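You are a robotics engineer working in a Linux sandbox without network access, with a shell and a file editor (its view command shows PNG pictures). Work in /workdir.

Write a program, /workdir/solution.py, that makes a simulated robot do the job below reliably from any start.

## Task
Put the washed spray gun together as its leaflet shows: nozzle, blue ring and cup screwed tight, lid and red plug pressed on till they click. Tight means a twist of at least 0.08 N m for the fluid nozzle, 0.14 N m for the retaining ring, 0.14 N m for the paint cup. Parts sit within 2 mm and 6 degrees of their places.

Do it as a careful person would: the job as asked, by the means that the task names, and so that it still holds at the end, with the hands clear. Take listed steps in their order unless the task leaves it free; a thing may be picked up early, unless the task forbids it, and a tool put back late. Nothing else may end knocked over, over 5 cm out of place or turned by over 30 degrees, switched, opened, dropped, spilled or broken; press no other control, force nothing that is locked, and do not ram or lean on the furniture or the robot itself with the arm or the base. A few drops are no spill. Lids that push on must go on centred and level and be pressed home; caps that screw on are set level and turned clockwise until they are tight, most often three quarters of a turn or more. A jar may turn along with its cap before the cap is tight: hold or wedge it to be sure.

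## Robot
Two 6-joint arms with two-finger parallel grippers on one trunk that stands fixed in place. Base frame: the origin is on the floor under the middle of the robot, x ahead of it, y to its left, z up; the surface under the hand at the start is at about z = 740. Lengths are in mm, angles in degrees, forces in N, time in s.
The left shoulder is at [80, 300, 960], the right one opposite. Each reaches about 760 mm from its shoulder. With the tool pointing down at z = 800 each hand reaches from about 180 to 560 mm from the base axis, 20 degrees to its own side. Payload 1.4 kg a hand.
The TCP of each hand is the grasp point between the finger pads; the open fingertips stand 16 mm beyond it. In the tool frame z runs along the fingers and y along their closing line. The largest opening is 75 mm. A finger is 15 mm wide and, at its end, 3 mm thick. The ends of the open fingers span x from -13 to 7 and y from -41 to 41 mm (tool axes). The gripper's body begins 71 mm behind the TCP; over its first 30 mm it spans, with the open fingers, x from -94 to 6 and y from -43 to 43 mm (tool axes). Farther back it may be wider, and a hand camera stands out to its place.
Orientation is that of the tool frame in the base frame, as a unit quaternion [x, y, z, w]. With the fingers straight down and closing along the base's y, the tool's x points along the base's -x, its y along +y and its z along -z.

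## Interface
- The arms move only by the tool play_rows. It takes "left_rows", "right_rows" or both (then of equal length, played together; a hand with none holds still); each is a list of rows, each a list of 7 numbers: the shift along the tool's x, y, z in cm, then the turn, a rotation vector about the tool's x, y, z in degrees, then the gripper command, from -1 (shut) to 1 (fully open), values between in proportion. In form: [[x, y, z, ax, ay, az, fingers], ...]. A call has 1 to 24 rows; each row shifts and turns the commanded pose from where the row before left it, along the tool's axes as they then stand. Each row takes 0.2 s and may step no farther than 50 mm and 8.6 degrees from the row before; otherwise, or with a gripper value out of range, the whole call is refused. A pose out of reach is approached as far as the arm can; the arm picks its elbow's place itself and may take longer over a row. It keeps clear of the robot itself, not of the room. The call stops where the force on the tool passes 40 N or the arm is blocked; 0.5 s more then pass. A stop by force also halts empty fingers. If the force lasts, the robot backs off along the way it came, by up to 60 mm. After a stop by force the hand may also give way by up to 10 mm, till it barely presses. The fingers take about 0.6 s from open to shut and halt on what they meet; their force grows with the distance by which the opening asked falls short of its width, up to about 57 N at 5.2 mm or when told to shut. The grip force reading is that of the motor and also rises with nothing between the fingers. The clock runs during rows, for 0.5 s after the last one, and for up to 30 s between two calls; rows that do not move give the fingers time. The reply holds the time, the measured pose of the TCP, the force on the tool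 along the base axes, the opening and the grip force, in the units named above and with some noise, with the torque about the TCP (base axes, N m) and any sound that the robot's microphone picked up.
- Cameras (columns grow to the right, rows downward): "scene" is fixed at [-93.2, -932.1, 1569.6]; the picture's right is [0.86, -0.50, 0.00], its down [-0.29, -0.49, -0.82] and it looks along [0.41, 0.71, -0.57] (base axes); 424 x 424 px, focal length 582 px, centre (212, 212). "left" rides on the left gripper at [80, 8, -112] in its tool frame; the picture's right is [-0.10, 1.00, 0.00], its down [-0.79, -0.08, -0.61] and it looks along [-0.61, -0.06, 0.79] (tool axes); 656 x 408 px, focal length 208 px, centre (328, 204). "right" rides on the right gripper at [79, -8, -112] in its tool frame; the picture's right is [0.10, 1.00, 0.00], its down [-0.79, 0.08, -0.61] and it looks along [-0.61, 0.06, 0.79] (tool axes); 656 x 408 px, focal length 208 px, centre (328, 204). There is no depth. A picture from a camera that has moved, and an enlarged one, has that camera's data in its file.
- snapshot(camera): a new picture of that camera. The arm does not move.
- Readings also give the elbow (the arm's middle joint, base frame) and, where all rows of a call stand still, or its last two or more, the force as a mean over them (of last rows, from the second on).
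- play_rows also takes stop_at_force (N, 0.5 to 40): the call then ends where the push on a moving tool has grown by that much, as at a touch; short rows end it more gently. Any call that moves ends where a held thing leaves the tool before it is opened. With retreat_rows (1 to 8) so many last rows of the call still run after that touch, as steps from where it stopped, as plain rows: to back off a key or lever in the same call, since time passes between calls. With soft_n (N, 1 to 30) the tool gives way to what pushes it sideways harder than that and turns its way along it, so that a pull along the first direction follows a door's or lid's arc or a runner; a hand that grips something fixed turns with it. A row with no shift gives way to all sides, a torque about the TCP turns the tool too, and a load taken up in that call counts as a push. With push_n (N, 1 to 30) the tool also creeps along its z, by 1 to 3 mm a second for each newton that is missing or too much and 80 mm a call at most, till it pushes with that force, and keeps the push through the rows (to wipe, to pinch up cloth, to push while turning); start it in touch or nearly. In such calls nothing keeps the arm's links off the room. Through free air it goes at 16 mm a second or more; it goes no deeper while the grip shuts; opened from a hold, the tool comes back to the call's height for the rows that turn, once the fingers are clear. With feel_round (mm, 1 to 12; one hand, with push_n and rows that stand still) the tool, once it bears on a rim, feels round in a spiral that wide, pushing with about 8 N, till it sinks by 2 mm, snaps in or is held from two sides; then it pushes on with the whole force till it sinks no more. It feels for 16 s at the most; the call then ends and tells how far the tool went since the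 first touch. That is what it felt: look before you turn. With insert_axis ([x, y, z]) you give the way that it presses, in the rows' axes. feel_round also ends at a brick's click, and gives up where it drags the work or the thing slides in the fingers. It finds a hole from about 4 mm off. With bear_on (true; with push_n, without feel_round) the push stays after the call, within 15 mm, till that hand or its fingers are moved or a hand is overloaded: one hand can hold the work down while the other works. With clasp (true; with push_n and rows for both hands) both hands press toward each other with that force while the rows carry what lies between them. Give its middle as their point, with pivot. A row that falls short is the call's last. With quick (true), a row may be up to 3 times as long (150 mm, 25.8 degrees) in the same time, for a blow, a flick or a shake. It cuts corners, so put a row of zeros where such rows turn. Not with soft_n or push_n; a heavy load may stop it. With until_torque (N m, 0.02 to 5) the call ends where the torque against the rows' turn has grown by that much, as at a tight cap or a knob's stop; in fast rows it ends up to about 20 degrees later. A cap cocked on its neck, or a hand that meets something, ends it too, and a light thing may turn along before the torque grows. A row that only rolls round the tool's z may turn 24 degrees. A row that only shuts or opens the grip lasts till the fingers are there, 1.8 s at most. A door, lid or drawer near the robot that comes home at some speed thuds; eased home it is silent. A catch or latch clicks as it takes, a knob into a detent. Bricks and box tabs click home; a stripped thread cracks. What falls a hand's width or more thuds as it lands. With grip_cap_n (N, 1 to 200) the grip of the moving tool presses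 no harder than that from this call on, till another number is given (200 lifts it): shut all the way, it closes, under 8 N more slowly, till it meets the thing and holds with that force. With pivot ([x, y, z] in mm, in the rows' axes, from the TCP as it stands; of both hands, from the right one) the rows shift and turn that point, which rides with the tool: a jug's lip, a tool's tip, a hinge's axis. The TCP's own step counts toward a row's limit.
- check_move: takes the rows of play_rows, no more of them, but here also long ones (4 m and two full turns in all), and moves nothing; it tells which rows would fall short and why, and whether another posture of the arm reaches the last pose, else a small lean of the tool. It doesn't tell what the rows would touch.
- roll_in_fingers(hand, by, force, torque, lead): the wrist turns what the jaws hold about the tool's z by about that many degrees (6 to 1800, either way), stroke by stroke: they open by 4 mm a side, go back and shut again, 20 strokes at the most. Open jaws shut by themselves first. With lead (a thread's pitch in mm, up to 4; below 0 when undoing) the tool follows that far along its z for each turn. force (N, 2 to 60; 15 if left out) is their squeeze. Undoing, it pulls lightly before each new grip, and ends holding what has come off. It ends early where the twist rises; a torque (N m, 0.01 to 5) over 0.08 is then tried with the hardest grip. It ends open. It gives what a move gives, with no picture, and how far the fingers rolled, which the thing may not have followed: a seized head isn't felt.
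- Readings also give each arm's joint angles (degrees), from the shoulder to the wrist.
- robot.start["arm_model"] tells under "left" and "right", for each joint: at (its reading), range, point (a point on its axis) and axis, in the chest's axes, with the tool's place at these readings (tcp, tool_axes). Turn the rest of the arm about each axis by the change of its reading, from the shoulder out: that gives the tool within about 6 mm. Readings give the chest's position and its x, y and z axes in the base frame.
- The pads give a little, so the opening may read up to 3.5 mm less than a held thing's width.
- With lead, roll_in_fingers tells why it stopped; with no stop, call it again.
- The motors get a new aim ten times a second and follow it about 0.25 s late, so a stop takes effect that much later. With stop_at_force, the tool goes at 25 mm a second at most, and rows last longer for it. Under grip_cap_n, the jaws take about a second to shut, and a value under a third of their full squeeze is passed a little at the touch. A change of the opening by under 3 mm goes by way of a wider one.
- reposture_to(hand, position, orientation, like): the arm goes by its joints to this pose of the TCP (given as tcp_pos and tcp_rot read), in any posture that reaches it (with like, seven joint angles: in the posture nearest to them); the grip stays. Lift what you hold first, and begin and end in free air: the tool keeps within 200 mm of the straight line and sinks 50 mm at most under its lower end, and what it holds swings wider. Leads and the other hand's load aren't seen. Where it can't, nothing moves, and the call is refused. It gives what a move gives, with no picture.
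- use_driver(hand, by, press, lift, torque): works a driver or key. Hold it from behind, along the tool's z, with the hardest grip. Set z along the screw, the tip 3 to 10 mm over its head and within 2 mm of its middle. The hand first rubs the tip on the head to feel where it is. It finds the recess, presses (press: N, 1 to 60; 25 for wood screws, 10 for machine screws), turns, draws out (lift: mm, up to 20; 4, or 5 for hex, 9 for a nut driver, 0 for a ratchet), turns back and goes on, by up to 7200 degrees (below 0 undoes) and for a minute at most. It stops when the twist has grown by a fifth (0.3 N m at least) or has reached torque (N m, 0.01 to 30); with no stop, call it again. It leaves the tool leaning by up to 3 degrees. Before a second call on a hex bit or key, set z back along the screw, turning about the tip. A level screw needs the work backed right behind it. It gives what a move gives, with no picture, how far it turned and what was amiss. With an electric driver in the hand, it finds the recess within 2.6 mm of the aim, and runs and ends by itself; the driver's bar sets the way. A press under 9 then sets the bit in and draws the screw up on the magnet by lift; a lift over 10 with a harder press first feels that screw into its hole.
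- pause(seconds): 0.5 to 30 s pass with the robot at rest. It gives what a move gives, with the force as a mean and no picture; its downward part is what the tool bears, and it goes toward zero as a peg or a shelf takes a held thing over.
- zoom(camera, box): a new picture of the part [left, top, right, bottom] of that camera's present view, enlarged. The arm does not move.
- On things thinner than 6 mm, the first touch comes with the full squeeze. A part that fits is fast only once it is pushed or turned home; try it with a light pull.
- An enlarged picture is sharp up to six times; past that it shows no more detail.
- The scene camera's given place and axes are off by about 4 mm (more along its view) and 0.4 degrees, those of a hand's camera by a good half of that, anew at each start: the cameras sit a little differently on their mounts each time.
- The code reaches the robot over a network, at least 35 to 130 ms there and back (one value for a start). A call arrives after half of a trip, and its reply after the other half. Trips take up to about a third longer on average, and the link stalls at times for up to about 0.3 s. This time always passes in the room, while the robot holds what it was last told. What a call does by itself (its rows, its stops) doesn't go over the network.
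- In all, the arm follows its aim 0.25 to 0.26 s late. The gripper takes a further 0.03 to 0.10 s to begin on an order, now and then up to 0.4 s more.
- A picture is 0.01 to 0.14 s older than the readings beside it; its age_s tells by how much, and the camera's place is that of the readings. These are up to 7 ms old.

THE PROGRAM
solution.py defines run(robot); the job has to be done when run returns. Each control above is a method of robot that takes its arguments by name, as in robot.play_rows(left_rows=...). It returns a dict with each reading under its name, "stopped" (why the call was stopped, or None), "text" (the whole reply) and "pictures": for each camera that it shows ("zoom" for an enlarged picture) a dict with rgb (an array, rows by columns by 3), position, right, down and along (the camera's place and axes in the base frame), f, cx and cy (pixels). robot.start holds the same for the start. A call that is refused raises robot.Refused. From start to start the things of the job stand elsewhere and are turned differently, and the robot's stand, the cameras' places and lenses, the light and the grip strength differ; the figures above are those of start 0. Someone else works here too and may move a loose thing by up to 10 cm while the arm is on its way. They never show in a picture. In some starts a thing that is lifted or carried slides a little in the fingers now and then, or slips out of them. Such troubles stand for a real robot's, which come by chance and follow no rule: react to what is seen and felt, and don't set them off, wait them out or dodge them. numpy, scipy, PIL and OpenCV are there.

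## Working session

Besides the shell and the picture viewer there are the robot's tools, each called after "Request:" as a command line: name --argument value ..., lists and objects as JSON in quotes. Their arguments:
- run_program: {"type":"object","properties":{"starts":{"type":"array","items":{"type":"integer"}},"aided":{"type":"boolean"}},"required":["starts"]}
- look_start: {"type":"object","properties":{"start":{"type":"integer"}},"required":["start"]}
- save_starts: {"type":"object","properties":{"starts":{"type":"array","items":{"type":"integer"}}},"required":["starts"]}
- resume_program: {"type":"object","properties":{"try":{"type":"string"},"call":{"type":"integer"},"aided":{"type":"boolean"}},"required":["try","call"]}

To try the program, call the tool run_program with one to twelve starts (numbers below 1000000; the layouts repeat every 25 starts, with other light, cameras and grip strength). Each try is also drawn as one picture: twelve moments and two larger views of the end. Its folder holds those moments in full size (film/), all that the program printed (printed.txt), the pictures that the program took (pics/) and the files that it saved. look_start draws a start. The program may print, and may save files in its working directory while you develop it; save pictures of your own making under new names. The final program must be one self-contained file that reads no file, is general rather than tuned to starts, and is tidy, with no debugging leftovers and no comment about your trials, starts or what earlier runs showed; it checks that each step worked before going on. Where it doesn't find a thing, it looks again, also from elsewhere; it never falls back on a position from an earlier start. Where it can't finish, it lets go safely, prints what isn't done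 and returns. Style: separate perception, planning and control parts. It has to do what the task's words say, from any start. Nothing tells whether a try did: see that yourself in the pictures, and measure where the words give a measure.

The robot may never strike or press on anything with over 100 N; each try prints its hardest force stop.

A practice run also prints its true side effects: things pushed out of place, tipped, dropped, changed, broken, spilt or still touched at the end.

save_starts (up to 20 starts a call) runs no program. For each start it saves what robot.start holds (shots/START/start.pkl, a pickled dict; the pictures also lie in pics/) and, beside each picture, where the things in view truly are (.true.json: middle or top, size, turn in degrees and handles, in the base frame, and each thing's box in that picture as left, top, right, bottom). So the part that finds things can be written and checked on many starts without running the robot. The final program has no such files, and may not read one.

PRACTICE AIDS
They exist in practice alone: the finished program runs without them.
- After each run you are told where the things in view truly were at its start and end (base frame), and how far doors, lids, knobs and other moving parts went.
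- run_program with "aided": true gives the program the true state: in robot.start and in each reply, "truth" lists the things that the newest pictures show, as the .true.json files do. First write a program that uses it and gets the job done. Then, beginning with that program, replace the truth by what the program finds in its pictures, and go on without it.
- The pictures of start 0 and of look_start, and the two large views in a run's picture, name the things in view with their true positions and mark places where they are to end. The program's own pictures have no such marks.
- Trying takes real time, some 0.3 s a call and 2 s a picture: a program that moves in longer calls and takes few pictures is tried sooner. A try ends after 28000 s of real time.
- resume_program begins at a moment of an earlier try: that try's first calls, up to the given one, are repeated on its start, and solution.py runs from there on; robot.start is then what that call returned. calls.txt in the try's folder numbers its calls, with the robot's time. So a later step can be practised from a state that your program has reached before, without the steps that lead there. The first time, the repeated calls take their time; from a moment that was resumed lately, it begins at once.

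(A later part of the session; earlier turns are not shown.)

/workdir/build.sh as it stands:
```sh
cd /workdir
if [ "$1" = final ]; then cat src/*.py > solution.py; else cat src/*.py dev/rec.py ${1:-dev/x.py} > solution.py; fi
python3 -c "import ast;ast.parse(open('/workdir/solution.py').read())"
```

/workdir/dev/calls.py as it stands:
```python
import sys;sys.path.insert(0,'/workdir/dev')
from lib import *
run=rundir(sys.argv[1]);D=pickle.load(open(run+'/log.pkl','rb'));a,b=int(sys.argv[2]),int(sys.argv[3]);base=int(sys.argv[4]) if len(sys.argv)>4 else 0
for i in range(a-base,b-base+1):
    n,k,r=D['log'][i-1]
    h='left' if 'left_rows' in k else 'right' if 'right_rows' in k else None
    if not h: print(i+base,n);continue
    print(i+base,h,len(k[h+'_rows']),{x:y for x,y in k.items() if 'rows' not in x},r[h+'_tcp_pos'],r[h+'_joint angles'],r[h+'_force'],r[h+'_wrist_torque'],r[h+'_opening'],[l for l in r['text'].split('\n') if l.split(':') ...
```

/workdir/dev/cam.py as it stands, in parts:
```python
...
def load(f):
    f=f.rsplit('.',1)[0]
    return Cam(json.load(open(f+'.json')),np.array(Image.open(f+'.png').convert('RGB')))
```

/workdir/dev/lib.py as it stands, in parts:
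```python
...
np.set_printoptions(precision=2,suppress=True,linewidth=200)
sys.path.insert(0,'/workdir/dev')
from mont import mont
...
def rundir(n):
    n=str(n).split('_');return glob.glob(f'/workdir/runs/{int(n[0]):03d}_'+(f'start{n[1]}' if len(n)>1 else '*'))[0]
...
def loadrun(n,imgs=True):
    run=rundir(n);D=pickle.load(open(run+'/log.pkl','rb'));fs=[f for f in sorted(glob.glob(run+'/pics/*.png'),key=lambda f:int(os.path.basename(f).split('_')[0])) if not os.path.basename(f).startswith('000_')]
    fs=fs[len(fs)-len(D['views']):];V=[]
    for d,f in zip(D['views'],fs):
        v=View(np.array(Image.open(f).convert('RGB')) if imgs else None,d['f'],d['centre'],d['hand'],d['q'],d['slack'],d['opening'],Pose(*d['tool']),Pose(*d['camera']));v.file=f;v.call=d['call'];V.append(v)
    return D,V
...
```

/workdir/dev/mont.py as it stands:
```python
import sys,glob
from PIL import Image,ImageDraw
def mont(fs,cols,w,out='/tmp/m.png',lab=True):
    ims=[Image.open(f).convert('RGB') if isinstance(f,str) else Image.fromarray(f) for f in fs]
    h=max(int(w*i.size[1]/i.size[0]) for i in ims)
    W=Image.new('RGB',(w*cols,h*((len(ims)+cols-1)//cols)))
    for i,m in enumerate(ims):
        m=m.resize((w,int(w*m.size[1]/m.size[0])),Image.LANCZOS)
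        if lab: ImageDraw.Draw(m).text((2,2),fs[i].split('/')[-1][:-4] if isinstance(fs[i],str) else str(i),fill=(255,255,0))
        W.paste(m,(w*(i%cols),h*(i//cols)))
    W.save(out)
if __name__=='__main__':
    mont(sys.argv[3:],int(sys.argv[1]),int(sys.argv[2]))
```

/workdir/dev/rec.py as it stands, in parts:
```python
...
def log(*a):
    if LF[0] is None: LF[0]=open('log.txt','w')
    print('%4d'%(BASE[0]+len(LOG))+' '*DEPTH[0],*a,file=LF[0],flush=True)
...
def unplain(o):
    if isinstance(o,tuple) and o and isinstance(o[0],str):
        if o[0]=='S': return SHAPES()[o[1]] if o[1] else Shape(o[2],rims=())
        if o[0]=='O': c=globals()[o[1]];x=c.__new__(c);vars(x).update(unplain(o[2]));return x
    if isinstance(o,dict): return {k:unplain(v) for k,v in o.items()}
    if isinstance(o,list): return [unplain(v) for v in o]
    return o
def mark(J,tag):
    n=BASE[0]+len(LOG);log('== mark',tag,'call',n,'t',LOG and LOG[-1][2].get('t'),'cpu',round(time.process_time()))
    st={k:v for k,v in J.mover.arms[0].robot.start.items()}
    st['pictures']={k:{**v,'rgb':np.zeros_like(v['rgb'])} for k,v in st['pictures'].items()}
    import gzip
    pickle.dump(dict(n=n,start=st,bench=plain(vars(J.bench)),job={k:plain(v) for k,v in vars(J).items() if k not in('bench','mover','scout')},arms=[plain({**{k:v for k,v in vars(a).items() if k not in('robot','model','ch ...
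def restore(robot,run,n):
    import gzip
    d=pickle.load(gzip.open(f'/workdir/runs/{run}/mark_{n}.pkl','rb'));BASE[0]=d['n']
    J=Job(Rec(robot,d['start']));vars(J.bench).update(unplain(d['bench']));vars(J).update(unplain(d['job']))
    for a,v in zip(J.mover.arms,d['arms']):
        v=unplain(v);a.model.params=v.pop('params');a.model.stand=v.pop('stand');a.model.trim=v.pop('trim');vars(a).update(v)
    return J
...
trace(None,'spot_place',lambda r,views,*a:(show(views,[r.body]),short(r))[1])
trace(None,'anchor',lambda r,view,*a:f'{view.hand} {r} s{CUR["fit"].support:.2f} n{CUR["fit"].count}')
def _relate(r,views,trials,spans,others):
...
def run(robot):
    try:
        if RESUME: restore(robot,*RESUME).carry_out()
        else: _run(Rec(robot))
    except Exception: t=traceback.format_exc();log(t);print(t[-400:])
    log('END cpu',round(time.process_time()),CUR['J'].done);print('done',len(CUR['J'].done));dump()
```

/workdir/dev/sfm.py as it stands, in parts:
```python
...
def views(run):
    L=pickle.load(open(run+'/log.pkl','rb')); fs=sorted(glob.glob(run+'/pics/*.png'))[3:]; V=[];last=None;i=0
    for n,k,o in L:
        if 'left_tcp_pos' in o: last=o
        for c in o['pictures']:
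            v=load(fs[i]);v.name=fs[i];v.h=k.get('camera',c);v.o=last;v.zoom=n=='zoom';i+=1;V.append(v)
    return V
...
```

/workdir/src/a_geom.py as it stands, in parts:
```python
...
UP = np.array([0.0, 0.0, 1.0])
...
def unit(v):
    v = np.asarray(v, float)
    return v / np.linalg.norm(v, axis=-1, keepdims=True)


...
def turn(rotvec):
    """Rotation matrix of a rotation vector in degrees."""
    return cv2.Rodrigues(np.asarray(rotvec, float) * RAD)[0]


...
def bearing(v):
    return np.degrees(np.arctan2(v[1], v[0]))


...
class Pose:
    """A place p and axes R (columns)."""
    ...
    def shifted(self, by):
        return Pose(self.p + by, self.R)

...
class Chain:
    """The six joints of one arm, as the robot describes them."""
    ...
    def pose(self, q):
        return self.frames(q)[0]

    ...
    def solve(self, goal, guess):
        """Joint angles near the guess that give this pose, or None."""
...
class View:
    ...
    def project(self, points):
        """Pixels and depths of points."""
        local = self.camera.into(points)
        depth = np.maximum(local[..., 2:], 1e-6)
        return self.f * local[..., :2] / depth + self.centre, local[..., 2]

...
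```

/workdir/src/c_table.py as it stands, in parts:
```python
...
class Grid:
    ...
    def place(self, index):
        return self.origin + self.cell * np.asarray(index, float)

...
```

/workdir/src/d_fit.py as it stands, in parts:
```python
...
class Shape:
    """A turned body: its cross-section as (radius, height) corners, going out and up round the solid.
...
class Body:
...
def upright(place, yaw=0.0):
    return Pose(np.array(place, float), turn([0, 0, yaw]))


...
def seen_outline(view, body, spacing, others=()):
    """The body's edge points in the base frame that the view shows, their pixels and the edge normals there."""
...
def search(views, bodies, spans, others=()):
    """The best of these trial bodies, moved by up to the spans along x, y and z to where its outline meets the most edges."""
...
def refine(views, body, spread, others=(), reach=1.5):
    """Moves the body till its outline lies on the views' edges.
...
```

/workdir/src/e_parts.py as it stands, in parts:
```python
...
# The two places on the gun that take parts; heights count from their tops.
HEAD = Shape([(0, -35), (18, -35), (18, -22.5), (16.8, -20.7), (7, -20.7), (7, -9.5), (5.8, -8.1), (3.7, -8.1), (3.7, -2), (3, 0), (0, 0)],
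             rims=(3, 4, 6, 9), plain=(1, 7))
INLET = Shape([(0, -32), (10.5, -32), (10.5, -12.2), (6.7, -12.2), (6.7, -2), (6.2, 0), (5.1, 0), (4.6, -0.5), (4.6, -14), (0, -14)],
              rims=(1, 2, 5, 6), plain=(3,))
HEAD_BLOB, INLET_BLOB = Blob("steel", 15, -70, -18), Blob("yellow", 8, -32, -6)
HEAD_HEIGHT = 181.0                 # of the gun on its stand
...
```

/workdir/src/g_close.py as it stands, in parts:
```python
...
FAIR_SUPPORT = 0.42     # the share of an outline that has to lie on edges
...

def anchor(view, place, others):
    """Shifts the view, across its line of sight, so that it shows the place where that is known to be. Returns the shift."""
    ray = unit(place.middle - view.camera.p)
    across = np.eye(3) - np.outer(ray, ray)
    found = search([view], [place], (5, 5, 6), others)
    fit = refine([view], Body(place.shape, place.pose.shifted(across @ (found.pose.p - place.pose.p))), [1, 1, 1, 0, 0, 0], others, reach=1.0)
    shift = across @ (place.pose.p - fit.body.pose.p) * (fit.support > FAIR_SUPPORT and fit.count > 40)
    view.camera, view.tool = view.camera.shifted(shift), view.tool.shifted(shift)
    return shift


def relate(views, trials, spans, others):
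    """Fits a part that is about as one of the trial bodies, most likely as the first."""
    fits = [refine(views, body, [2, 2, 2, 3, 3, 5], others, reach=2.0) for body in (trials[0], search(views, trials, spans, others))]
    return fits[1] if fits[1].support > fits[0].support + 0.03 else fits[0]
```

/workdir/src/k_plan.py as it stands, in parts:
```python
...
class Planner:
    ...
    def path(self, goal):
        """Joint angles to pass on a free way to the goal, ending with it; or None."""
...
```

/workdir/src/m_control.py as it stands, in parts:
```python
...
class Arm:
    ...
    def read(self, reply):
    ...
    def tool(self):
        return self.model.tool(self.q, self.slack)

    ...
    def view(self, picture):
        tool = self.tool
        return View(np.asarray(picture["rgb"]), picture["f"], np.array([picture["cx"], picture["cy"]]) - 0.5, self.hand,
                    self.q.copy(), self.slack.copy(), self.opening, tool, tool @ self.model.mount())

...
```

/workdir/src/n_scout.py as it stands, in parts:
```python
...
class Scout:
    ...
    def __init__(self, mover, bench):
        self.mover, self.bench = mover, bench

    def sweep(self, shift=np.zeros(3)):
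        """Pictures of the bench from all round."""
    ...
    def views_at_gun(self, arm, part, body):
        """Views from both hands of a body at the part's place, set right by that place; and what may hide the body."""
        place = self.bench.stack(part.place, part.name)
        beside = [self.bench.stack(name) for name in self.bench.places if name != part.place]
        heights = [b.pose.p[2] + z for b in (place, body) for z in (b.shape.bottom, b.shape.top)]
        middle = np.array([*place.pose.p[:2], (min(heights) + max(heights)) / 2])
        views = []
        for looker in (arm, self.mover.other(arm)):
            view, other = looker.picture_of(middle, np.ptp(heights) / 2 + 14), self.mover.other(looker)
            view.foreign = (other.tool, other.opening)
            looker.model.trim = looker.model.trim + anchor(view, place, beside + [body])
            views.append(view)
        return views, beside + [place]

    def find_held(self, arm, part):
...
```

View /tmp/m.png

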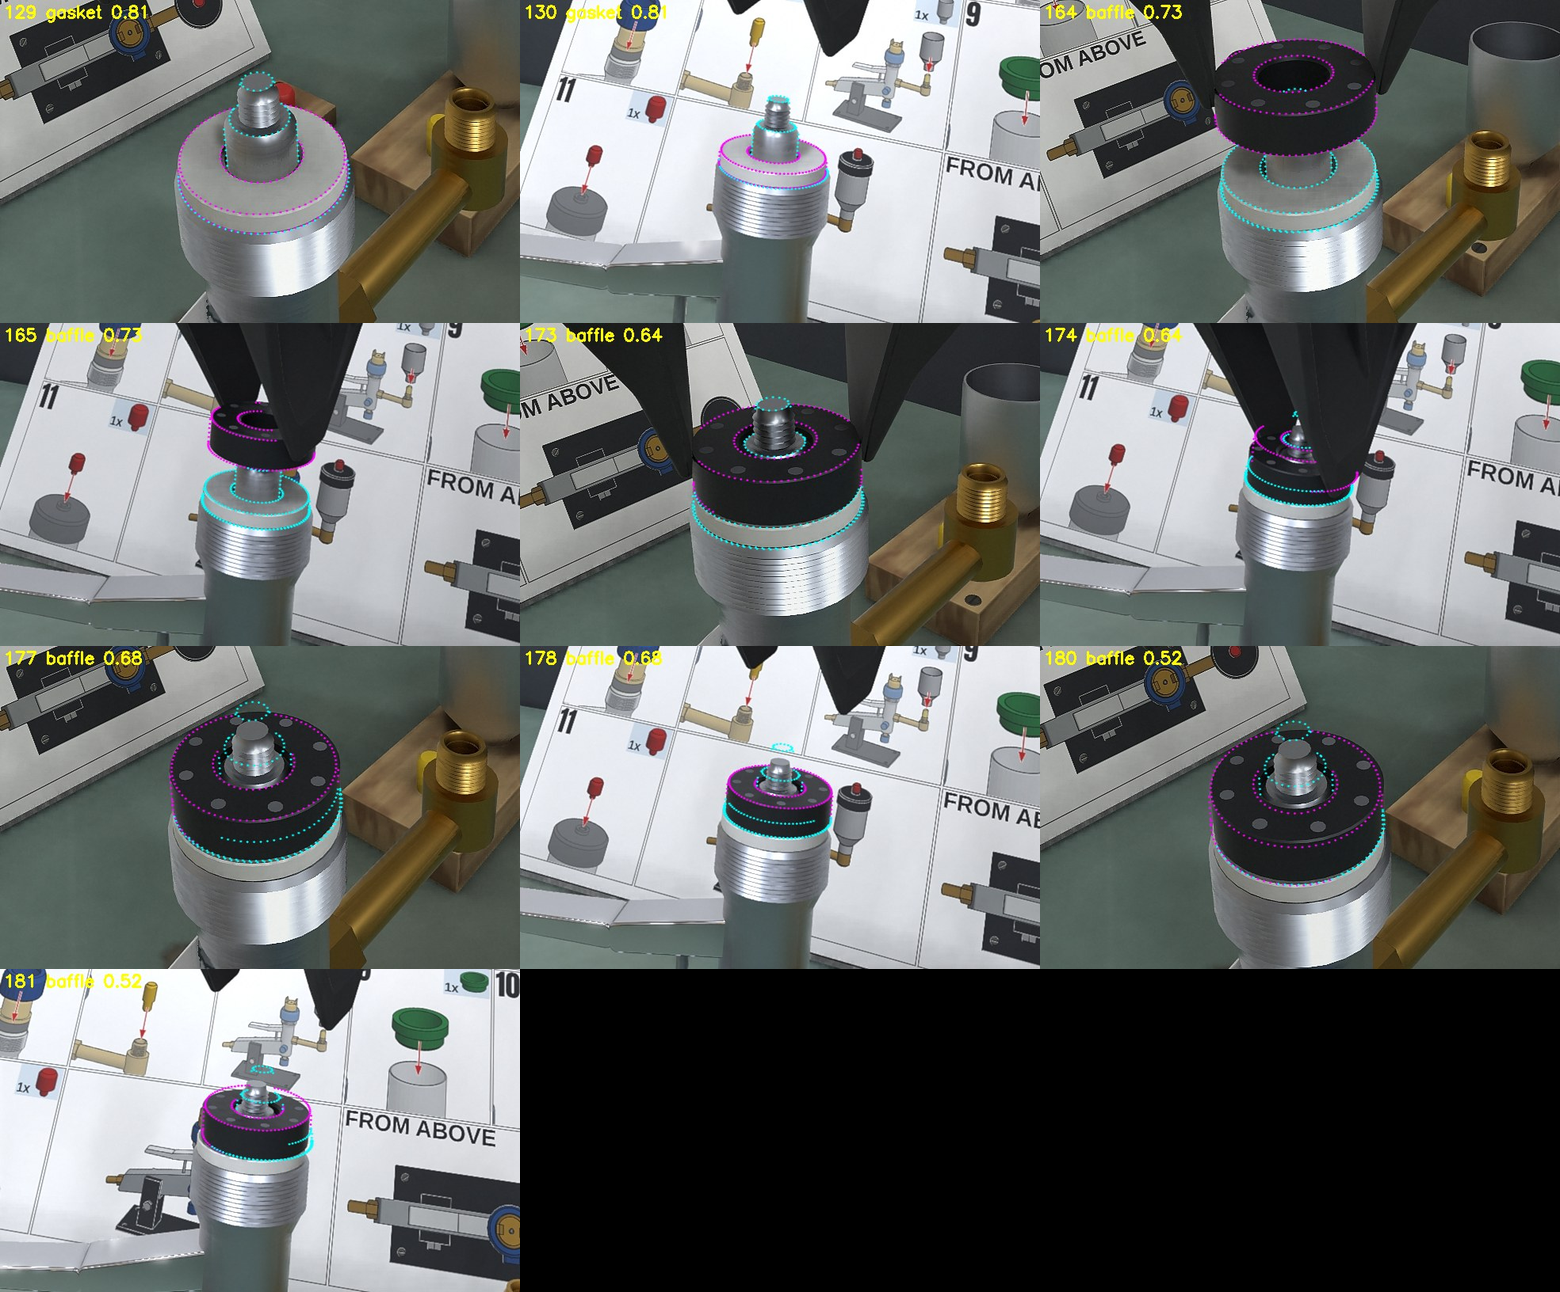

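```bash
cd /workdir && cat > dev/prof.py <<'E'
import sys;sys.path.insert(0,'/workdir/dev')
from lib import *
RV={}
def getv(r,c):
    if r not in RV: RV[r]={v.call:v for v in loadrun(r)[1]}
    return RV[r][c]
def prof(v,shape,guess,span=3,zr=None,yaws=(0,),W=520,sp=[2,2,2,0,0,5]):
    b=search([v],[Body(shape,upright(guess,y)) for y in yaws],(span,)*3) if span else Body(shape,upright(guess));f=refine([v],b,sp);b=f.body
    zr=zr or (shape.bottom-8,shape.top+8);h=(zr[1]-zr[0]);k=h/W
    side=unit(np.cross(b.middle-v.camera.p,UP));x,z=np.meshgrid((np.arange(W)-W/2)*k,zr[1]-np.arange(W)*k)
    P=b.pose.p+x[...,None]*side+z[...,None]*b.axis;im=cv2.remap(v.rgb,v.project(P)[0].astype(np.float32),None,cv2.INTER_CUBIC)
    im=np.uint8(np.clip(255*(im/255.)**.7,0,255))
    pts,_,_=seen_outline(v,b,k*7);n=np.cross(side,b.axis);r=pts-v.camera.p;q=v.camera.p+r*(((b.pose.p-v.camera.p)@n)/(r@n))[:,None]-b.pose.p
    for a in q: cv2.circle(im,(int((a@side/k+W/2)*16),int((zr[1]-a@b.axis)/k*16)),14,(255,0,255),-1,cv2.LINE_AA,4)
    for zz in range(int(zr[0])//5*5,int(zr[1])+1,5):
        y=int((zr[1]-zz)/k);cv2.line(im,(0,y),(8,y),(255,255,0));cv2.putText(im,str(zz),(10,y+4),0,.35,(255,255,0))
    for xx in range(-50,51,5): cv2.line(im,(int(xx/k+W/2),W-8),(int(xx/k+W/2),W),(255,255,0))
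    print(b.pose.p,round(f.support,2),round(bearing(b.pose.R[:,0])));return im
E
cat > /tmp/t.py <<'E'
import sys;sys.path.insert(0,'/workdir/dev')
from prof import *
H=np.array([462.78,-62.25,915.7]);I=np.array([463.03,-147.46,862.9])
S=Shape([(0, -70), (15,-70),(15,-41),(18, -38), (18, -22.5), (16.8, -20.7), (7, -20.7), (7, -9.5), (5.8, -8.1), (3.7, -8.1), (3.7, -2), (3, 0), (0, 0)],rims=(3,4,5,6,8,11), plain=(9,))
ims=[prof(getv('25_1',c),S,H,zr=(-72,8)) for c in (55,56,104,105)]+[prof(getv('25_1',c),INLET,I,zr=(-50,8)) for c in (57,58)]
mont(ims,3,520,lab=False)
E
python3 /tmp/t.py
```

```text
[464.14 -63.75 914.97] 0.72 0
[463.49 -61.49 915.18] 0.61 0
[463.72 -63.19 914.65] 0.67 0
[464.83 -61.87 914.82] 0.69 0
[ 463.49 -148.07  862.74] 0.74 0
[ 463.28 -147.2   862.48] 0.73 0
```

View /tmp/m.png

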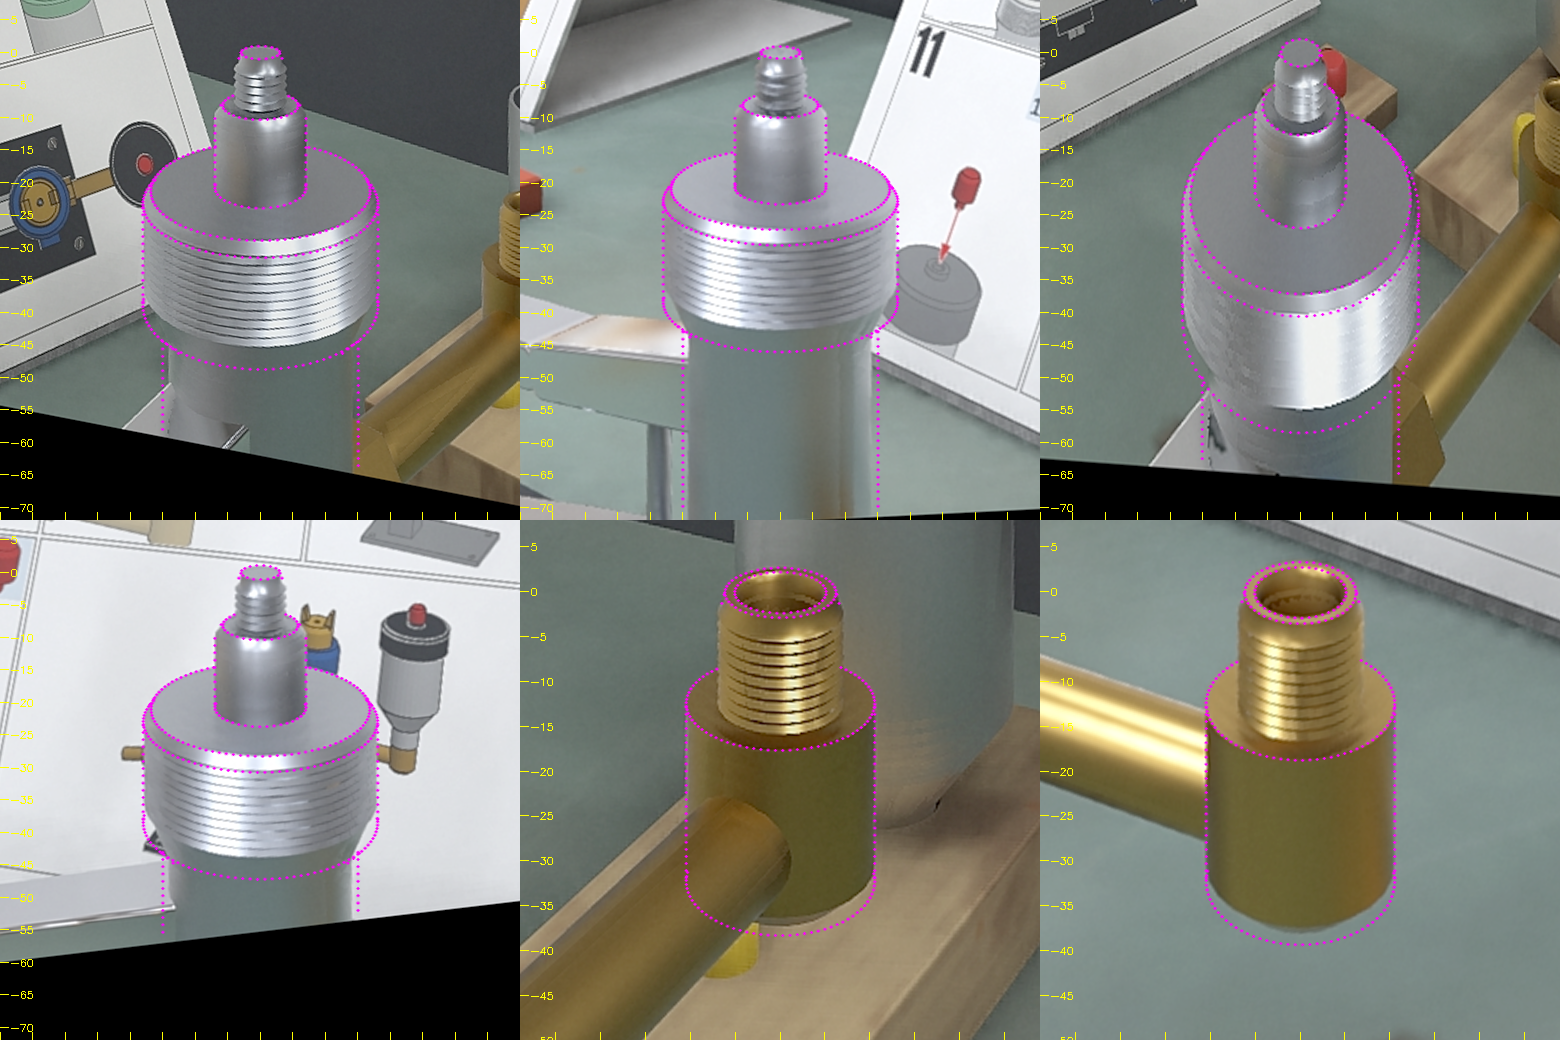

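```bash
cd /workdir && cat > dev/ed.py <<'E'
def sub(f,a,b):
    f='/workdir/'+(f if '/' in f else 'src/'+f);s=open(f).read();assert s.count(a)==1,(f,a,s.count(a));open(f,'w').write(s.replace(a,b))
def span(f,a,b,new):
    f='/workdir/'+(f if '/' in f else 'src/'+f);s=open(f).read();assert s.count(a)==1,(f,a,s.count(a));i=s.index(a);j=len(s) if b is None else s.index(b,i+1);open(f,'w').write(s[:i]+new+s[j:])
E
python3 - <<'E'
import sys;sys.path.insert(0,'/workdir/dev')
from ed import *
span('e_parts.py','HEAD = Shape','HEAD_BLOB','''HEAD = Shape([(0, -43), (14, -43), (18, -34.8), (18, -22.5), (16.8, -20.7), (7, -20.7), (7, -9.5), (5.8, -8.1), (3.7, -8.1), (3.7, -2), (3, 0), (0, 0)],
             rims=(2, 3, 4, 7, 10), plain=(1, 8))
INLET = Shape([(0, -30.5), (10.5, -30.5), (10.5, -12.2), (6.9, -12.2), (6.9, -2), (6.2, 0), (5.1, 0), (4.6, -0.5), (4.6, -14), (0, -14)],
              rims=(1, 2, 5, 6))
''')
span('g_close.py','def anchor','def relate','''def anchor(view, place, span, others):
    """Shifts the view, across its line of sight, so that it shows the place where that is known to be. Returns the shift, or None."""
    ray = unit(place.middle - view.camera.p)
    across = np.eye(3) - np.outer(ray, ray)
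    found = search([view], [place], (span,) * 3, others)
    fit = refine([view], Body(place.shape, place.pose.shifted(across @ (found.pose.p - place.pose.p))), [1, 1, 1, 0, 0, 0], others, reach=1.0)
    if fit.support < FAIR_SUPPORT or fit.count < 40:
        return None
    shift = across @ (place.pose.p - fit.body.pose.p)
    view.camera, view.tool = view.camera.shifted(shift), view.tool.shifted(shift)
    return shift


''')
sub('n_scout.py','''            looker.model.trim = looker.model.trim + anchor(view, place, beside + [body])
            views.append(view)
        return views, beside + [place]
''','''            self.set_right(looker, view, part.place, place, beside + [Body(body.shape, body.pose.shifted(1.5 * UP))])
            views.append(view)
        return views, beside + [place]

    def set_right(self, arm, view, name, place, others):
        """Trims an arm, and its view, by a place on the gun; the less the arm has moved since it last saw that, the less it can be off."""
        last_q, trim = self.anchors.get((arm.hand, name), (None, np.zeros(3)))
        view.camera, view.tool = (pose.shifted(trim - arm.model.trim) for pose in (view.camera, view.tool))
        moved = np.inf if last_q is None else np.abs(arm.q - last_q).max()
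        shift = anchor(view, place, min(2 + moved / 12, 6), others) if moved > 0.2 else None
        if shift is not None:
            trim = trim + shift
            self.anchors[arm.hand, name] = arm.q, trim
        arm.model.trim = trim
''')
sub('n_scout.py','''        self.mover, self.bench = mover, bench
''','''        self.mover, self.bench = mover, bench
        self.anchors = {}       # for a hand and a place on the gun: the joint angles and the trim at its last good look
''')
sub('dev/rec.py','''dict(n=n,start=st,''','''dict(n=n,start=st,anchors=J.scout.anchors,''')
sub('dev/rec.py','''vars(J).update(unplain(d['job']))''','''vars(J).update(unplain(d['job']));J.scout.anchors=d['anchors']''')
sub('dev/rec.py',"""lambda r,view,*a:f'{view.hand} {r} s""","""lambda r,view,place,span,*a:f'{view.hand} {r} span {span:.1f} s""")
sub('dev/rec.py',"print(t[-400:])","print(t[-90:])")
E
sh build.sh
```

```text
(no output)
```

Request:
run_program --starts '[1,2,3]' --aided true

```text
start 1: the program ran to its end; ended at 319 s after 220 calls; force stops 0; side effects: none; picture: runs/026_start1/film.png
truly, at the start (base frame, mm): head gasket middle [455.0, 142.0, 758.0], turned -90.0 degrees; air baffle middle [381.0, 163.0, 744.0], turned -104.0 degrees; air cap middle [569.0, 129.0, 757.0], turned -80.0 degrees; stick filter middle [535.0, -235.0, 765.0], turned -90.0 degrees; paint strainer middle [331.0, -219.0, 750.0], turned -86.0 degrees; fluid nozzle middle [511.0, 225.0, 751.0], turned -83.0 degrees; retaining ring middle [605.0, 232.0, 752.0], turned -81.0 degrees; paint cup middle [535.0, -290.0, 790.0], turned -90.0 degrees; cup lid middle [360.0, -335.0, 751.0], turned -95.0 degrees; vent plug middle [620.0, -225.0, 755.0], turned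 -90.0 degrees; holly diamond middle [500.0, 300.0, 746.0], turned -7.0 degrees; walnut diamond middle [495.0, 370.0, 746.0], turned 5.0 degrees; walnut diamond middle [610.0, 300.0, 746.0], turned 3.0 degrees; holly diamond middle [605.0, 370.0, 746.0], turned -4.0 degrees; padauk square middle [705.0, 295.0, 746.0], turned -95.0 degrees; candle stand top middle [590.0, 545.0, 753.0], turned -90.0 degrees
truly, at the end (base frame, mm): head gasket middle [475.0, -60.0, 902.0], turned -110.0 degrees; air baffle middle [475.0, -60.0, 908.0], turned -122.0 degrees; air cap middle [569.0, 129.0, 757.0], turned -80.0 degrees; stick filter middle [535.0, -235.0, 765.0], turned -90.0 degrees; paint strainer middle [331.0, -219.0, 750.0], turned -86.0 degrees; fluid nozzle middle [475.0, -60.0, 927.0], turned -172.0 degrees; retaining ring middle [605.0, 232.0, 752.0], turned -81.0 degrees; paint cup middle [535.0, -290.0, 790.0], turned -90.0 degrees; cup lid middle [360.0, -335.0, 751.0], turned -95.0 degrees; vent plug middle [620.0, -225.0, 755.0], turned -90.0 degrees; spray gun leaflet middle [785.0, -71.0, 873.0], turned -96.0 degrees; holly diamond middle [500.0, 300.0, 746.0], turned -7.0 degrees; walnut diamond middle [610.0, 300.0, 746.0], turned 3.0 degrees
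nozzle: a pose is out of reach
 2170, in recover
    raise RuntimeError("no recovery yet")
RuntimeError: no recovery yet

done 2

start 2: the program ran to its end; ended at 411 s after 286 calls; force stops 0; side effects: none; picture: runs/026_start2/film.png
truly, at the start (base frame, mm): head gasket middle [455.0, 142.0, 758.0], turned -90.0 degrees; air baffle middle [342.0, 75.0, 744.0], turned -121.0 degrees; air cap middle [520.0, 122.0, 757.0], turned -121.0 degrees; stick filter middle [535.0, -235.0, 765.0], turned -90.0 degrees; paint strainer middle [411.0, -245.0, 750.0], turned -89.0 degrees; fluid nozzle middle [523.0, 252.0, 751.0], turned -90.0 degrees; retaining ring middle [608.0, 123.0, 752.0], turned -123.0 degrees; paint cup middle [535.0, -290.0, 790.0], turned -90.0 degrees; cup lid middle [331.0, -303.0, 751.0], turned -83.0 degrees; vent plug middle [620.0, -225.0, 755.0], turned -90.0 degrees; holly diamond middle [500.0, 300.0, 746.0], turned -7.0 degrees; walnut diamond middle [495.0, 370.0, 746.0], turned 5.0 degrees; walnut diamond middle [610.0, 300.0, 746.0], turned 3.0 degrees; holly diamond middle [605.0, 370.0, 746.0], turned -4.0 degrees; padauk square middle [705.0, 295.0, 746.0], turned -95.0 degrees; candle stand top middle [590.0, 545.0, 753.0], turned -90.0 degrees
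truly, at the end (base frame, mm): head gasket middle [475.0, -60.0, 902.0], turned -110.0 degrees; air baffle middle [475.0, -60.0, 908.0], turned -117.0 degrees; air cap middle [520.0, 122.0, 757.0], turned -121.0 degrees; stick filter middle [535.0, -235.0, 765.0], turned -90.0 degrees; paint strainer middle [411.0, -245.0, 750.0], turned -89.0 degrees; fluid nozzle middle [475.0, -60.0, 927.0], turned -171.0 degrees; retaining ring middle [608.0, 123.0, 752.0], turned -123.0 degrees; paint cup middle [535.0, -290.0, 790.0], turned -90.0 degrees; cup lid middle [331.0, -303.0, 751.0], turned -83.0 degrees; vent plug middle [620.0, -225.0, 755.0], turned -90.0 degrees; spray gun leaflet middle [785.0, -44.0, 873.0], turned -80.0 degrees; holly diamond middle [500.0, 300.0, 746.0], turned -7.0 degrees; walnut diamond middle [610.0, 300.0, 746.0], turned 3.0 degrees
baffle: the baffle is not where it was
nozzle: a pose is out of reach
 2170, in recover
    raise RuntimeError("no recovery yet")
RuntimeError: no recovery yet

done 2

start 3: the program ran to its end; ended at 298 s after 214 calls; force stops 0; side effects: gun baffle is still touched; picture: runs/026_start3/film.png
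truly, at the start (base frame, mm): head gasket middle [455.0, 142.0, 758.0], turned -90.0 degrees; air baffle middle [424.0, 82.0, 744.0], turned -81.0 degrees; air cap middle [565.0, 119.0, 757.0], turned -128.0 degrees; stick filter middle [535.0, -235.0, 765.0], turned -90.0 degrees; paint strainer middle [409.0, -179.0, 750.0], turned -114.0 degrees; fluid nozzle middle [506.0, 139.0, 751.0], turned -119.0 degrees; retaining ring middle [714.0, 126.0, 752.0], turned -115.0 degrees; paint cup middle [535.0, -290.0, 790.0], turned -90.0 degrees; cup lid middle [333.0, -321.0, 751.0], turned -63.0 degrees; vent plug middle [620.0, -225.0, 755.0], turned -90.0 degrees; holly diamond middle [500.0, 300.0, 746.0], turned -7.0 degrees; walnut diamond middle [495.0, 370.0, 746.0], turned 5.0 degrees; walnut diamond middle [610.0, 300.0, 746.0], turned 3.0 degrees; holly diamond middle [605.0, 370.0, 746.0], turned -4.0 degrees; padauk square middle [705.0, 295.0, 746.0], turned -95.0 degrees; candle stand top middle [590.0, 545.0, 753.0], turned -90.0 degrees
truly, at the end (base frame, mm): head gasket middle [475.0, -60.0, 902.0], turned -109.0 degrees; air baffle middle [475.0, -60.0, 909.0], turned -90.0 degrees; air cap middle [565.0, 119.0, 757.0], turned -128.0 degrees; stick filter middle [535.0, -235.0, 765.0], turned -90.0 degrees; paint strainer middle [409.0, -179.0, 750.0], turned -114.0 degrees; fluid nozzle middle [475.0, -60.0, 927.0], turned -169.0 degrees; retaining ring middle [714.0, 126.0, 752.0], turned -115.0 degrees; paint cup middle [535.0, -290.0, 790.0], turned -90.0 degrees; cup lid middle [333.0, -321.0, 751.0], turned -63.0 degrees; vent plug middle [620.0, -225.0, 755.0], turned -90.0 degrees; holly diamond middle [500.0, 300.0, 746.0], turned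 -7.0 degrees; walnut diamond middle [610.0, 300.0, 746.0], turned 3.0 degrees; spray gun leaflet middle [863.0, -181.0, 873.0], turned -93.0 degrees
nozzle: a pose is out of reach
 2170, in recover
    raise RuntimeError("no recovery yet")
RuntimeError: no recovery yet

done 2
```

```bash
cd /workdir && tail -n 62 runs/026_start1/log.txt | cut -c1-190 | grep -v '^ *\(\^\|~\)' | head -50; echo; grep -n -A8 'MOUNT baffle 0' runs/026_start2/log.txt | cut -c1-200;  grep -B4 -A3 'not where' runs/026_start2/log.txt | cut -c1-200; tail -n 60 runs/026_start3/log.txt | cut -c1-190 | head -32
```

```text
 204  bring: None [-0.37  0.73  4.84] tilt [ 0.16 -0.16] F[-1.9  2.1 -1.3] T0.03 op18.2 TRUE 475 -59 926 y-132 t1
 204  set_on
 204   line_up 3
 208    anchor: left [ 0.34  0.75 -0.42] span 2.9 s0.71 n538
 209    relate: nozzle [0.49 0.39 2.94] tilt [-0.11  0.51] moved [ 0.3  -0.46 -0.2 ] s0.73 n391 TRUE 476 -60 923 y-132 t1
 209   line_up: None [0.49 0.39 2.94] tilt [-0.11  0.51] F[ 3.5 -2.6  0.9] T-0.01 op18.2 TRUE 476 -60 923 y-132 t1
 214   lower: -4.49 [ 0.26 -0.2  -5.4 ] tilt [0.04 0.35] F[ 3.3 -2.2  5.4] T0.01 op18.2 TRUE 475 -60 916 y-132 t0
 216   anchor: left [0.42 0.09 0.33] span 2.2 s0.79 n484
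 217   relate: nozzle [-0.03  0.09 -4.5 ] tilt [ 0.31 -0.42] moved [-0.04  0.14 -0.01] s0.76 n390 TRUE 475 -60 916 y-132 t0
 217  set_on: None [-0.03  0.09 -4.5 ] tilt [ 0.31 -0.42] F[-2.8  2.3 -1.9] T0.01 op18.2 TRUE 475 -60 916 y-132 t0
 217  start_thread
 219  start_thread: None [ 0.64 -0.62 -5.31] tilt [-0.08  0.44] F[-7.7  4.4 -1.5] T0.05 op18.2 TRUE 475 -60 916 y-172 t0
 220  !! let_go a pose is out of reach
 220  !! TROUBLE nozzle a pose is out of reach
 220 Traceback (most recent call last):
  File "solution.py", line 2123, in keep_trying
    return self.mount(name, attempt)
  File "solution.py", line 2304, in mount
    try: return _mount(J,name,*a)
  File "solution.py", line 2146, in mount
    fitter.let_go(part.rest if part.fit == "screw" else part.seat)
  File "solution.py", line 2265, in w
    try: r=f(*a,**k)
  File "solution.py", line 2017, in let_go
    self.withdraw()
  File "solution.py", line 2012, in withdraw
    arm.go_line(arm.tool.shifted(UP * (stack.pose.p[2] + stack.shape.top + 20 - arm.tool.out(FINGER_CORNER)[2])), 40)
  File "solution.py", line 1578, in go_line
    return self.follow([blend(start, goal, t) for t in eased(int(np.ceil(count + 1.5)))], start, **options)
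  File "solution.py", line 1566, in follow
    q = self.angles_for(pose, before)
  File "solution.py", line 1556, in angles_for
    raise Trouble("a pose is out of reach")
<run_path>.Trouble: a pose is out of reach

During handling of the above exception, another exception occurred:

Traceback (most recent call last):
  File "solution.py", line 2315, in run
    else: _run(Rec(robot))
  File "solution.py", line 2179, in run
    Job(robot).carry_out()
  File "solution.py", line 2115, in carry_out
    self.keep_trying(name)
  File "solution.py", line 2126, in keep_trying
    self.recover(name)
  File "solution.py", line 2170, in recover
    raise RuntimeError("no recovery yet")
RuntimeError: no recovery yet


63: 112 MOUNT baffle 0
64- 112  all_in_place [338.    74.59 736.96]
65- 114   aim_camera: left True heading -21 dist 242
66- 115   spot_part: air cap left guess [515.71 118.8  735.65] -> [ 1.65 -0.5  -0.55] y58 s0.58 n400 c0.82 TRUE 520 122 740 y-121 t0
67- 116   aim_camera: left True heading -39 dist 240
68- 117   spot_part: baffle left guess [338.    74.59 735.65] -> [ 1.36 -0.43  2.15] y0 s0.77 n386 c0.82 TRUE 342 75 740 y-121 t0
69- 117  choose_grasp: True left Grasp(take -39 lean 30 open 45.0 lift [ 0.   0.  31.8] put -41 span [-81.44  -1.44])
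70- 117  pick
71- 120   spot_part: baffle left guess [339.36  74.17 737.8 ] -> NONE (Fit(baffle[338.61  74.72 737.78] y0.0 t0.0 s0.43 n384) c0.01) TRUE 304 44 740 y-129 t0
 117   spot_part: baffle left guess [338.    74.59 735.65] -> [ 1.36 -0.43  2.15] y0 s0.77 n386 c0.82 TRUE 342 75 740 y-121 t0
 117  choose_grasp: True left Grasp(take -39 lean 30 open 45.0 lift [ 0.   0.  31.8] put -41 span [-81.44  -1.44])
 117  pick
 120   spot_part: baffle left guess [339.36  74.17 737.8 ] -> NONE (Fit(baffle[338.61  74.72 737.78] y0.0 t0.0 s0.43 n384) c0.01) TRUE 304 44 740 y-129 t0
 120   !! pick the baffle is not where it was
 120  !! TROUBLE baffle the baffle is not where it was
 126 == mark baffle call 126 t 202.0 cpu 43
 126 MOUNT baffle 1
 126  survey
 198   line_up 3
 202    anchor: left [-0.27 -0.49  0.23] span 2.6 s0.64 n544
 203    relate: nozzle [ 0.15 -0.44  3.08] tilt [-0.76  0.39] moved [-0.05  0.12  0.24] s0.70 n448 TRUE 475 -61 924 y-130 t0
 203   line_up: None [ 0.15 -0.44  3.08] tilt [-0.76  0.39] F[ 0.2 -0.6  1.5] T0.03 op18.4 TRUE 475 -61 924 y-130 t0
 208   lower: -3.89 [ 0.14  0.56 -4.92] tilt [-0.29  0.03] F[ 1.7 -1.8  6.1] T-0.01 op18.4 TRUE 475 -60 916 y-130 t0
 210   anchor: left [-0.28 -0.3   0.01] span 2.0 s0.71 n494
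 211   relate: nozzle [-0.14  0.27 -4.52] tilt [-0.39 -0.29] moved [ 0.03  0.08 -0.08] s0.72 n449 TRUE 475 -60 916 y-130 t0
 211  set_on: None [-0.14  0.27 -4.52] tilt [-0.39 -0.29] F[-2.7  1.8 -2.6] T0.01 op18.4 TRUE 475 -60 916 y-130 t0
 211  start_thread
 213  start_thread: None [ -8.81   8.84 -29.85] tilt [ 3.11 -3.57] F[ 12.8 -11.1 -11.4] T0.1 op18.4 TRUE 475 -60 916 y-169 t0
 214  !! let_go a pose is out of reach
 214  !! TROUBLE nozzle a pose is out of reach
 214 Traceback (most recent call last):
  File "solution.py", line 2123, in keep_trying
    return self.mount(name, attempt)
           ~~~~~~~~~~^^^^^^^^^^^^^^^
  File "solution.py", line 2304, in mount
    try: return _mount(J,name,*a)
                ~~~~~~^^^^^^^^^^^
  File "solution.py", line 2146, in mount
    fitter.let_go(part.rest if part.fit == "screw" else part.seat)
    ~~~~~~~~~~~~~^^^^^^^^^^^^^^^^^^^^^^^^^^^^^^^^^^^^^^^^^^^^^^^^^
  File "solution.py", line 2265, in w
    try: r=f(*a,**k)
           ~^^^^^^^^
  File "solution.py", line 2017, in let_go
    self.withdraw()
    ~~~~~~~~~~~~~^^
  File "solution.py", line 2012, in withdraw
    arm.go_line(arm.tool.shifted(UP * (stack.pose.p[2] + stack.shape.top + 20 - arm.tool.out(FINGER_CORNER)[2])), 40)
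    ~~~~~~~~~~~^^^^^^^^^^^^^^^^^^^^^^^^^^^^^^^^^^^^^^^^^^^^^^^^^^^^^^^^^^^^^^^^^^^^^^^^^^^^^^^^^^^^^^^^^^^^^^^^^^^^^^
  File "solution.py", line 1578, in go_line
```

```bash
cd /workdir && python3 dev/calls.py 26_3 209 214 | cut -c1-250; python3 - <<'E'
import sys;sys.path.insert(0,'/workdir/dev')
from lib import *
D=pickle.load(open(rundir('26_3')+'/log.pkl','rb'))
print(np.array(D['log'][212][1]['left_rows']));print(D['log'][212][2]['text'])
E
grep choose runs/026_start3/log.txt; python3 dev/calls.py 26_1 217 220 | cut -c1-250
```

```text
209 left 1 {} [475.5, -44.8, 928.1] [39.8, 45.8, 0.0, 54.5, 50.5, 90.5, 1.1] [-2.7, 1.8, -2.6] [0.05, 0.0, 0.01] 18.4 []
210 zoom
211 zoom
212 right 8 {} [314.4, -333.5, 1007.1] [-7.8, -22.7, 0.0, 119.3, 52.0, 87.1, -9.1] [-2.5, 0.0, -1.4] [-0.01, -0.04, -0.04] 4.0 []
213 left 9 {'until_torque': 0.3} [467.8, -35.6, 906.7] [35.3, 60.9, 0.0, 29.8, 73.7, 67.8, -37.8] [12.8, -11.1, -11.4] [0.26, 0.31, 0.1] 18.4 []
214 left 2 {'grip_cap_n': 200} [476.9, -43.0, 926.3] [35.1, 59.2, 0.0, 29.3, 71.6, 66.8, -37.9] [6.3, -4.4, 3.1] [0.08, -0.05, 0.06] 31.4 []
[[ 0.06  0.13  0.25  1.74  0.1   1.59 -1.  ]
 [ 0.02  0.01 -0.    2.51  0.13  3.54 -1.  ]
 [ 0.03  0.01 -0.    3.15  0.17  4.42 -1.  ]
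 [ 0.02  0.    0.01  3.15  0.15  4.43 -1.  ]
 [ 0.02  0.01  0.    3.14  0.12  4.43 -1.  ]
 [-0.01  0.   -0.03  3.13  0.09  4.45 -1.  ]
 [-0.01  0.   -0.05  3.13  0.08  4.45 -1.  ]
 [-0.01  0.   -0.04  2.5   0.07  3.58 -1.  ]
 [-0.01 -0.   -0.02  1.26  0.04  1.79 -1.  ]]
t: 296.6
left_tcp_pos: [467.8, -35.6, 906.7]
left_tcp_rot: [0.6, 0.765, -0.188, 0.137]
left_force: [12.8, -11.1, -11.4]
left_wrist_torque: [0.26, 0.31, 0.1]
left_opening: 18.4
left_gripper_force: 16.8
left_joint angles: [35.3, 60.9, 0.0, 29.8, 73.7, 67.8, -37.8]
left_elbow: [264.0, 155.2, 1087.8]
right_tcp_pos: [314.4, -334.0, 1007.3]
right_tcp_rot: [-0.018, 0.962, -0.016, 0.271]
right_force: [-1.4, 0.9, -2.1]
right_wrist_torque: [0.01, -0.06, -0.04]
right_opening: 4.0
right_gripper_force: 0.1
right_joint angles: [-7.9, -22.7, 0.0, 119.2, 52.0, 87.0, -9.2]
right_elbow: [-20.9, -289.0, 1204.0]
left joints allow a turn about the tool's z of: [80.0, -10.0]
chest position: [0.1, -0.1, 960.0]
chest axes: [[1.0, 0.0, -0.0003], [0.0, 1.0, 0.0001], [0.0003, -0.0001, 1.0]]
  83  choose_grasp: True left Grasp(take -23 lean 35 open 45.0 lift [ 0.   0.  31.5] put -42 span [-82.03  -2.03])
 138  choose_grasp: True left Grasp(take -32 lean 35 open 45.0 lift [ 0.   0.  31.8] put -42 span [-82.03  -2.03])
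 177  choose_grasp: True left Grasp(take -32 lean 35 open 31.0 lift [ 0.   0.  44.9] put -42 span [-82.03  -2.03])
217 zoom
218 right 10 {} [310.3, -335.6, 1009.8] [-11.0, -24.2, 0.0, 119.9, 52.0, 85.5, -1.0] [0.4, 0.7, 0.7] [-0.06, -0.05, -0.06] 3.8 []
219 left 9 {'until_torque': 0.3} [474.2, -60.2, 941.9] [37.2, 51.5, 0.0, 41.5, 61.1, 68.1, -38.7] [-7.7, 4.4, -1.5] [-0.01, -0.02, 0.05] 18.2 []
220 left 2 {'grip_cap_n': 200} [473.7, -60.4, 941.6] [37.3, 51.4, 0.0, 41.7, 61.0, 68.1, -38.6] [-3.0, 2.4, -2.2] [-0.02, 0.01, 0.0] 31.4 []
```

View /workdir/runs/026_start3/film.png

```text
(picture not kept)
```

```bash
cd /workdir && tail -8 runs/026_start3/calls.txt | cut -c1-300; python3 - <<'E'
import sys;sys.path.insert(0,'/workdir/dev')
from lib import *
import gzip
run=rundir('26_3');D=pickle.load(open(run+'/log.pkl','rb'))
m=pickle.load(gzip.open(sorted(glob.glob(run+'/mark_*'))[-1]));print(m['arms'][0]['params'],m['anchors'])
ch=Chain(m['start'],'left')
for i in (207,208,212,213):
    r=D['log'][i][2];print(i+1,r['t'],r['left_tcp_pos'],[ (t['name'],t['centre'],t['tilt']) for t in r.get('truth',[]) if 'baffle' in t['name'] or 'nozzle' in t['name']])
r=D['log'][208][2];P=Pose(np.array(r['left_tcp_pos']),Rotation.from_quat(r['left_tcp_rot']).as_matrix());q=np.array(r['left_joint angles'])[Chain.USED]
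for row in D['log'][212][1]['left_rows']:
    P=P@Pose(10*np.array(row[:3]),turn(row[3:6]));q=ch.solve(P,q);print(P.p,q)
E
```

```text
207 289.2 s play_rows
208 290.2 s play_rows
209 291.1 s play_rows
210 291.2 s zoom
211 291.4 s zoom
212 294.1 s play_rows
213 296.6 s play_rows
214 297.8 s play_rows
[ 1.82 -0.07  0.03 -5.82 -1.36 -1.19  0.04  0.03  0.25  0.13  0.34 -1.97  0.5  -0.08  0.16  0.05] {('left', 'head'): (array([39.62, 47.19, 47.09, 56.42, 90.74,  1.03]), array([ 0.24,  1.66, -0.88])), ('right', 'head'): (array([ 44.66, -29.05, 130.98,  24.78, 108.54,  10.92]), array([-0.04, -0.35, -0.3 ]))}
208 290.2 [475.1, -45.1, 927.6] [('air baffle', [475.0, -60.0, 908.0], 0), ('fluid nozzle', [475.0, -60.0, 928.0], 0)]
209 291.1 [475.5, -44.8, 928.1] [('air baffle', [475.0, -60.0, 908.0], 0), ('fluid nozzle', [475.0, -60.0, 928.0], 0)]
213 296.6 [467.8, -35.6, 906.7] [('air baffle', [475.0, -60.0, 908.0], 0), ('fluid nozzle', [475.0, -60.0, 927.0], 0)]
214 297.8 [476.9, -43.0, 926.3] [('air baffle', [475.0, -60.0, 909.0], 1), ('fluid nozzle', [475.0, -60.0, 927.0], 0)]
[476.85 -44.22 925.62] [39.17 46.09 54.5  50.29 88.49 -0.97]
[476.78 -44.03 925.52] [38.63 46.38 53.98 50.81 85.74 -4.99]
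[476.67 -43.78 925.38] [ 37.98  47.03  52.77  52.    82.32 -10.05]
[476.58 -43.68 925.19] [ 37.35  48.06  50.88  53.8   78.99 -15.18]
[476.56 -43.49 925.09] [ 36.75  49.44  48.32  56.2   75.77 -20.4 ]
[476.55 -43.43 925.4 ] [ 36.19  51.3   44.75  59.42  72.69 -25.75]
[476.51 -43.27 925.88] [ 35.66  53.77  39.95  63.56  69.76 -31.25]
[476.51 -43.15 926.28] [ 35.27  56.5   34.62  67.85  67.57 -35.78]
[476.52 -43.13 926.5 ] [ 35.09  58.35  30.97  70.57  66.53 -38.08]
```

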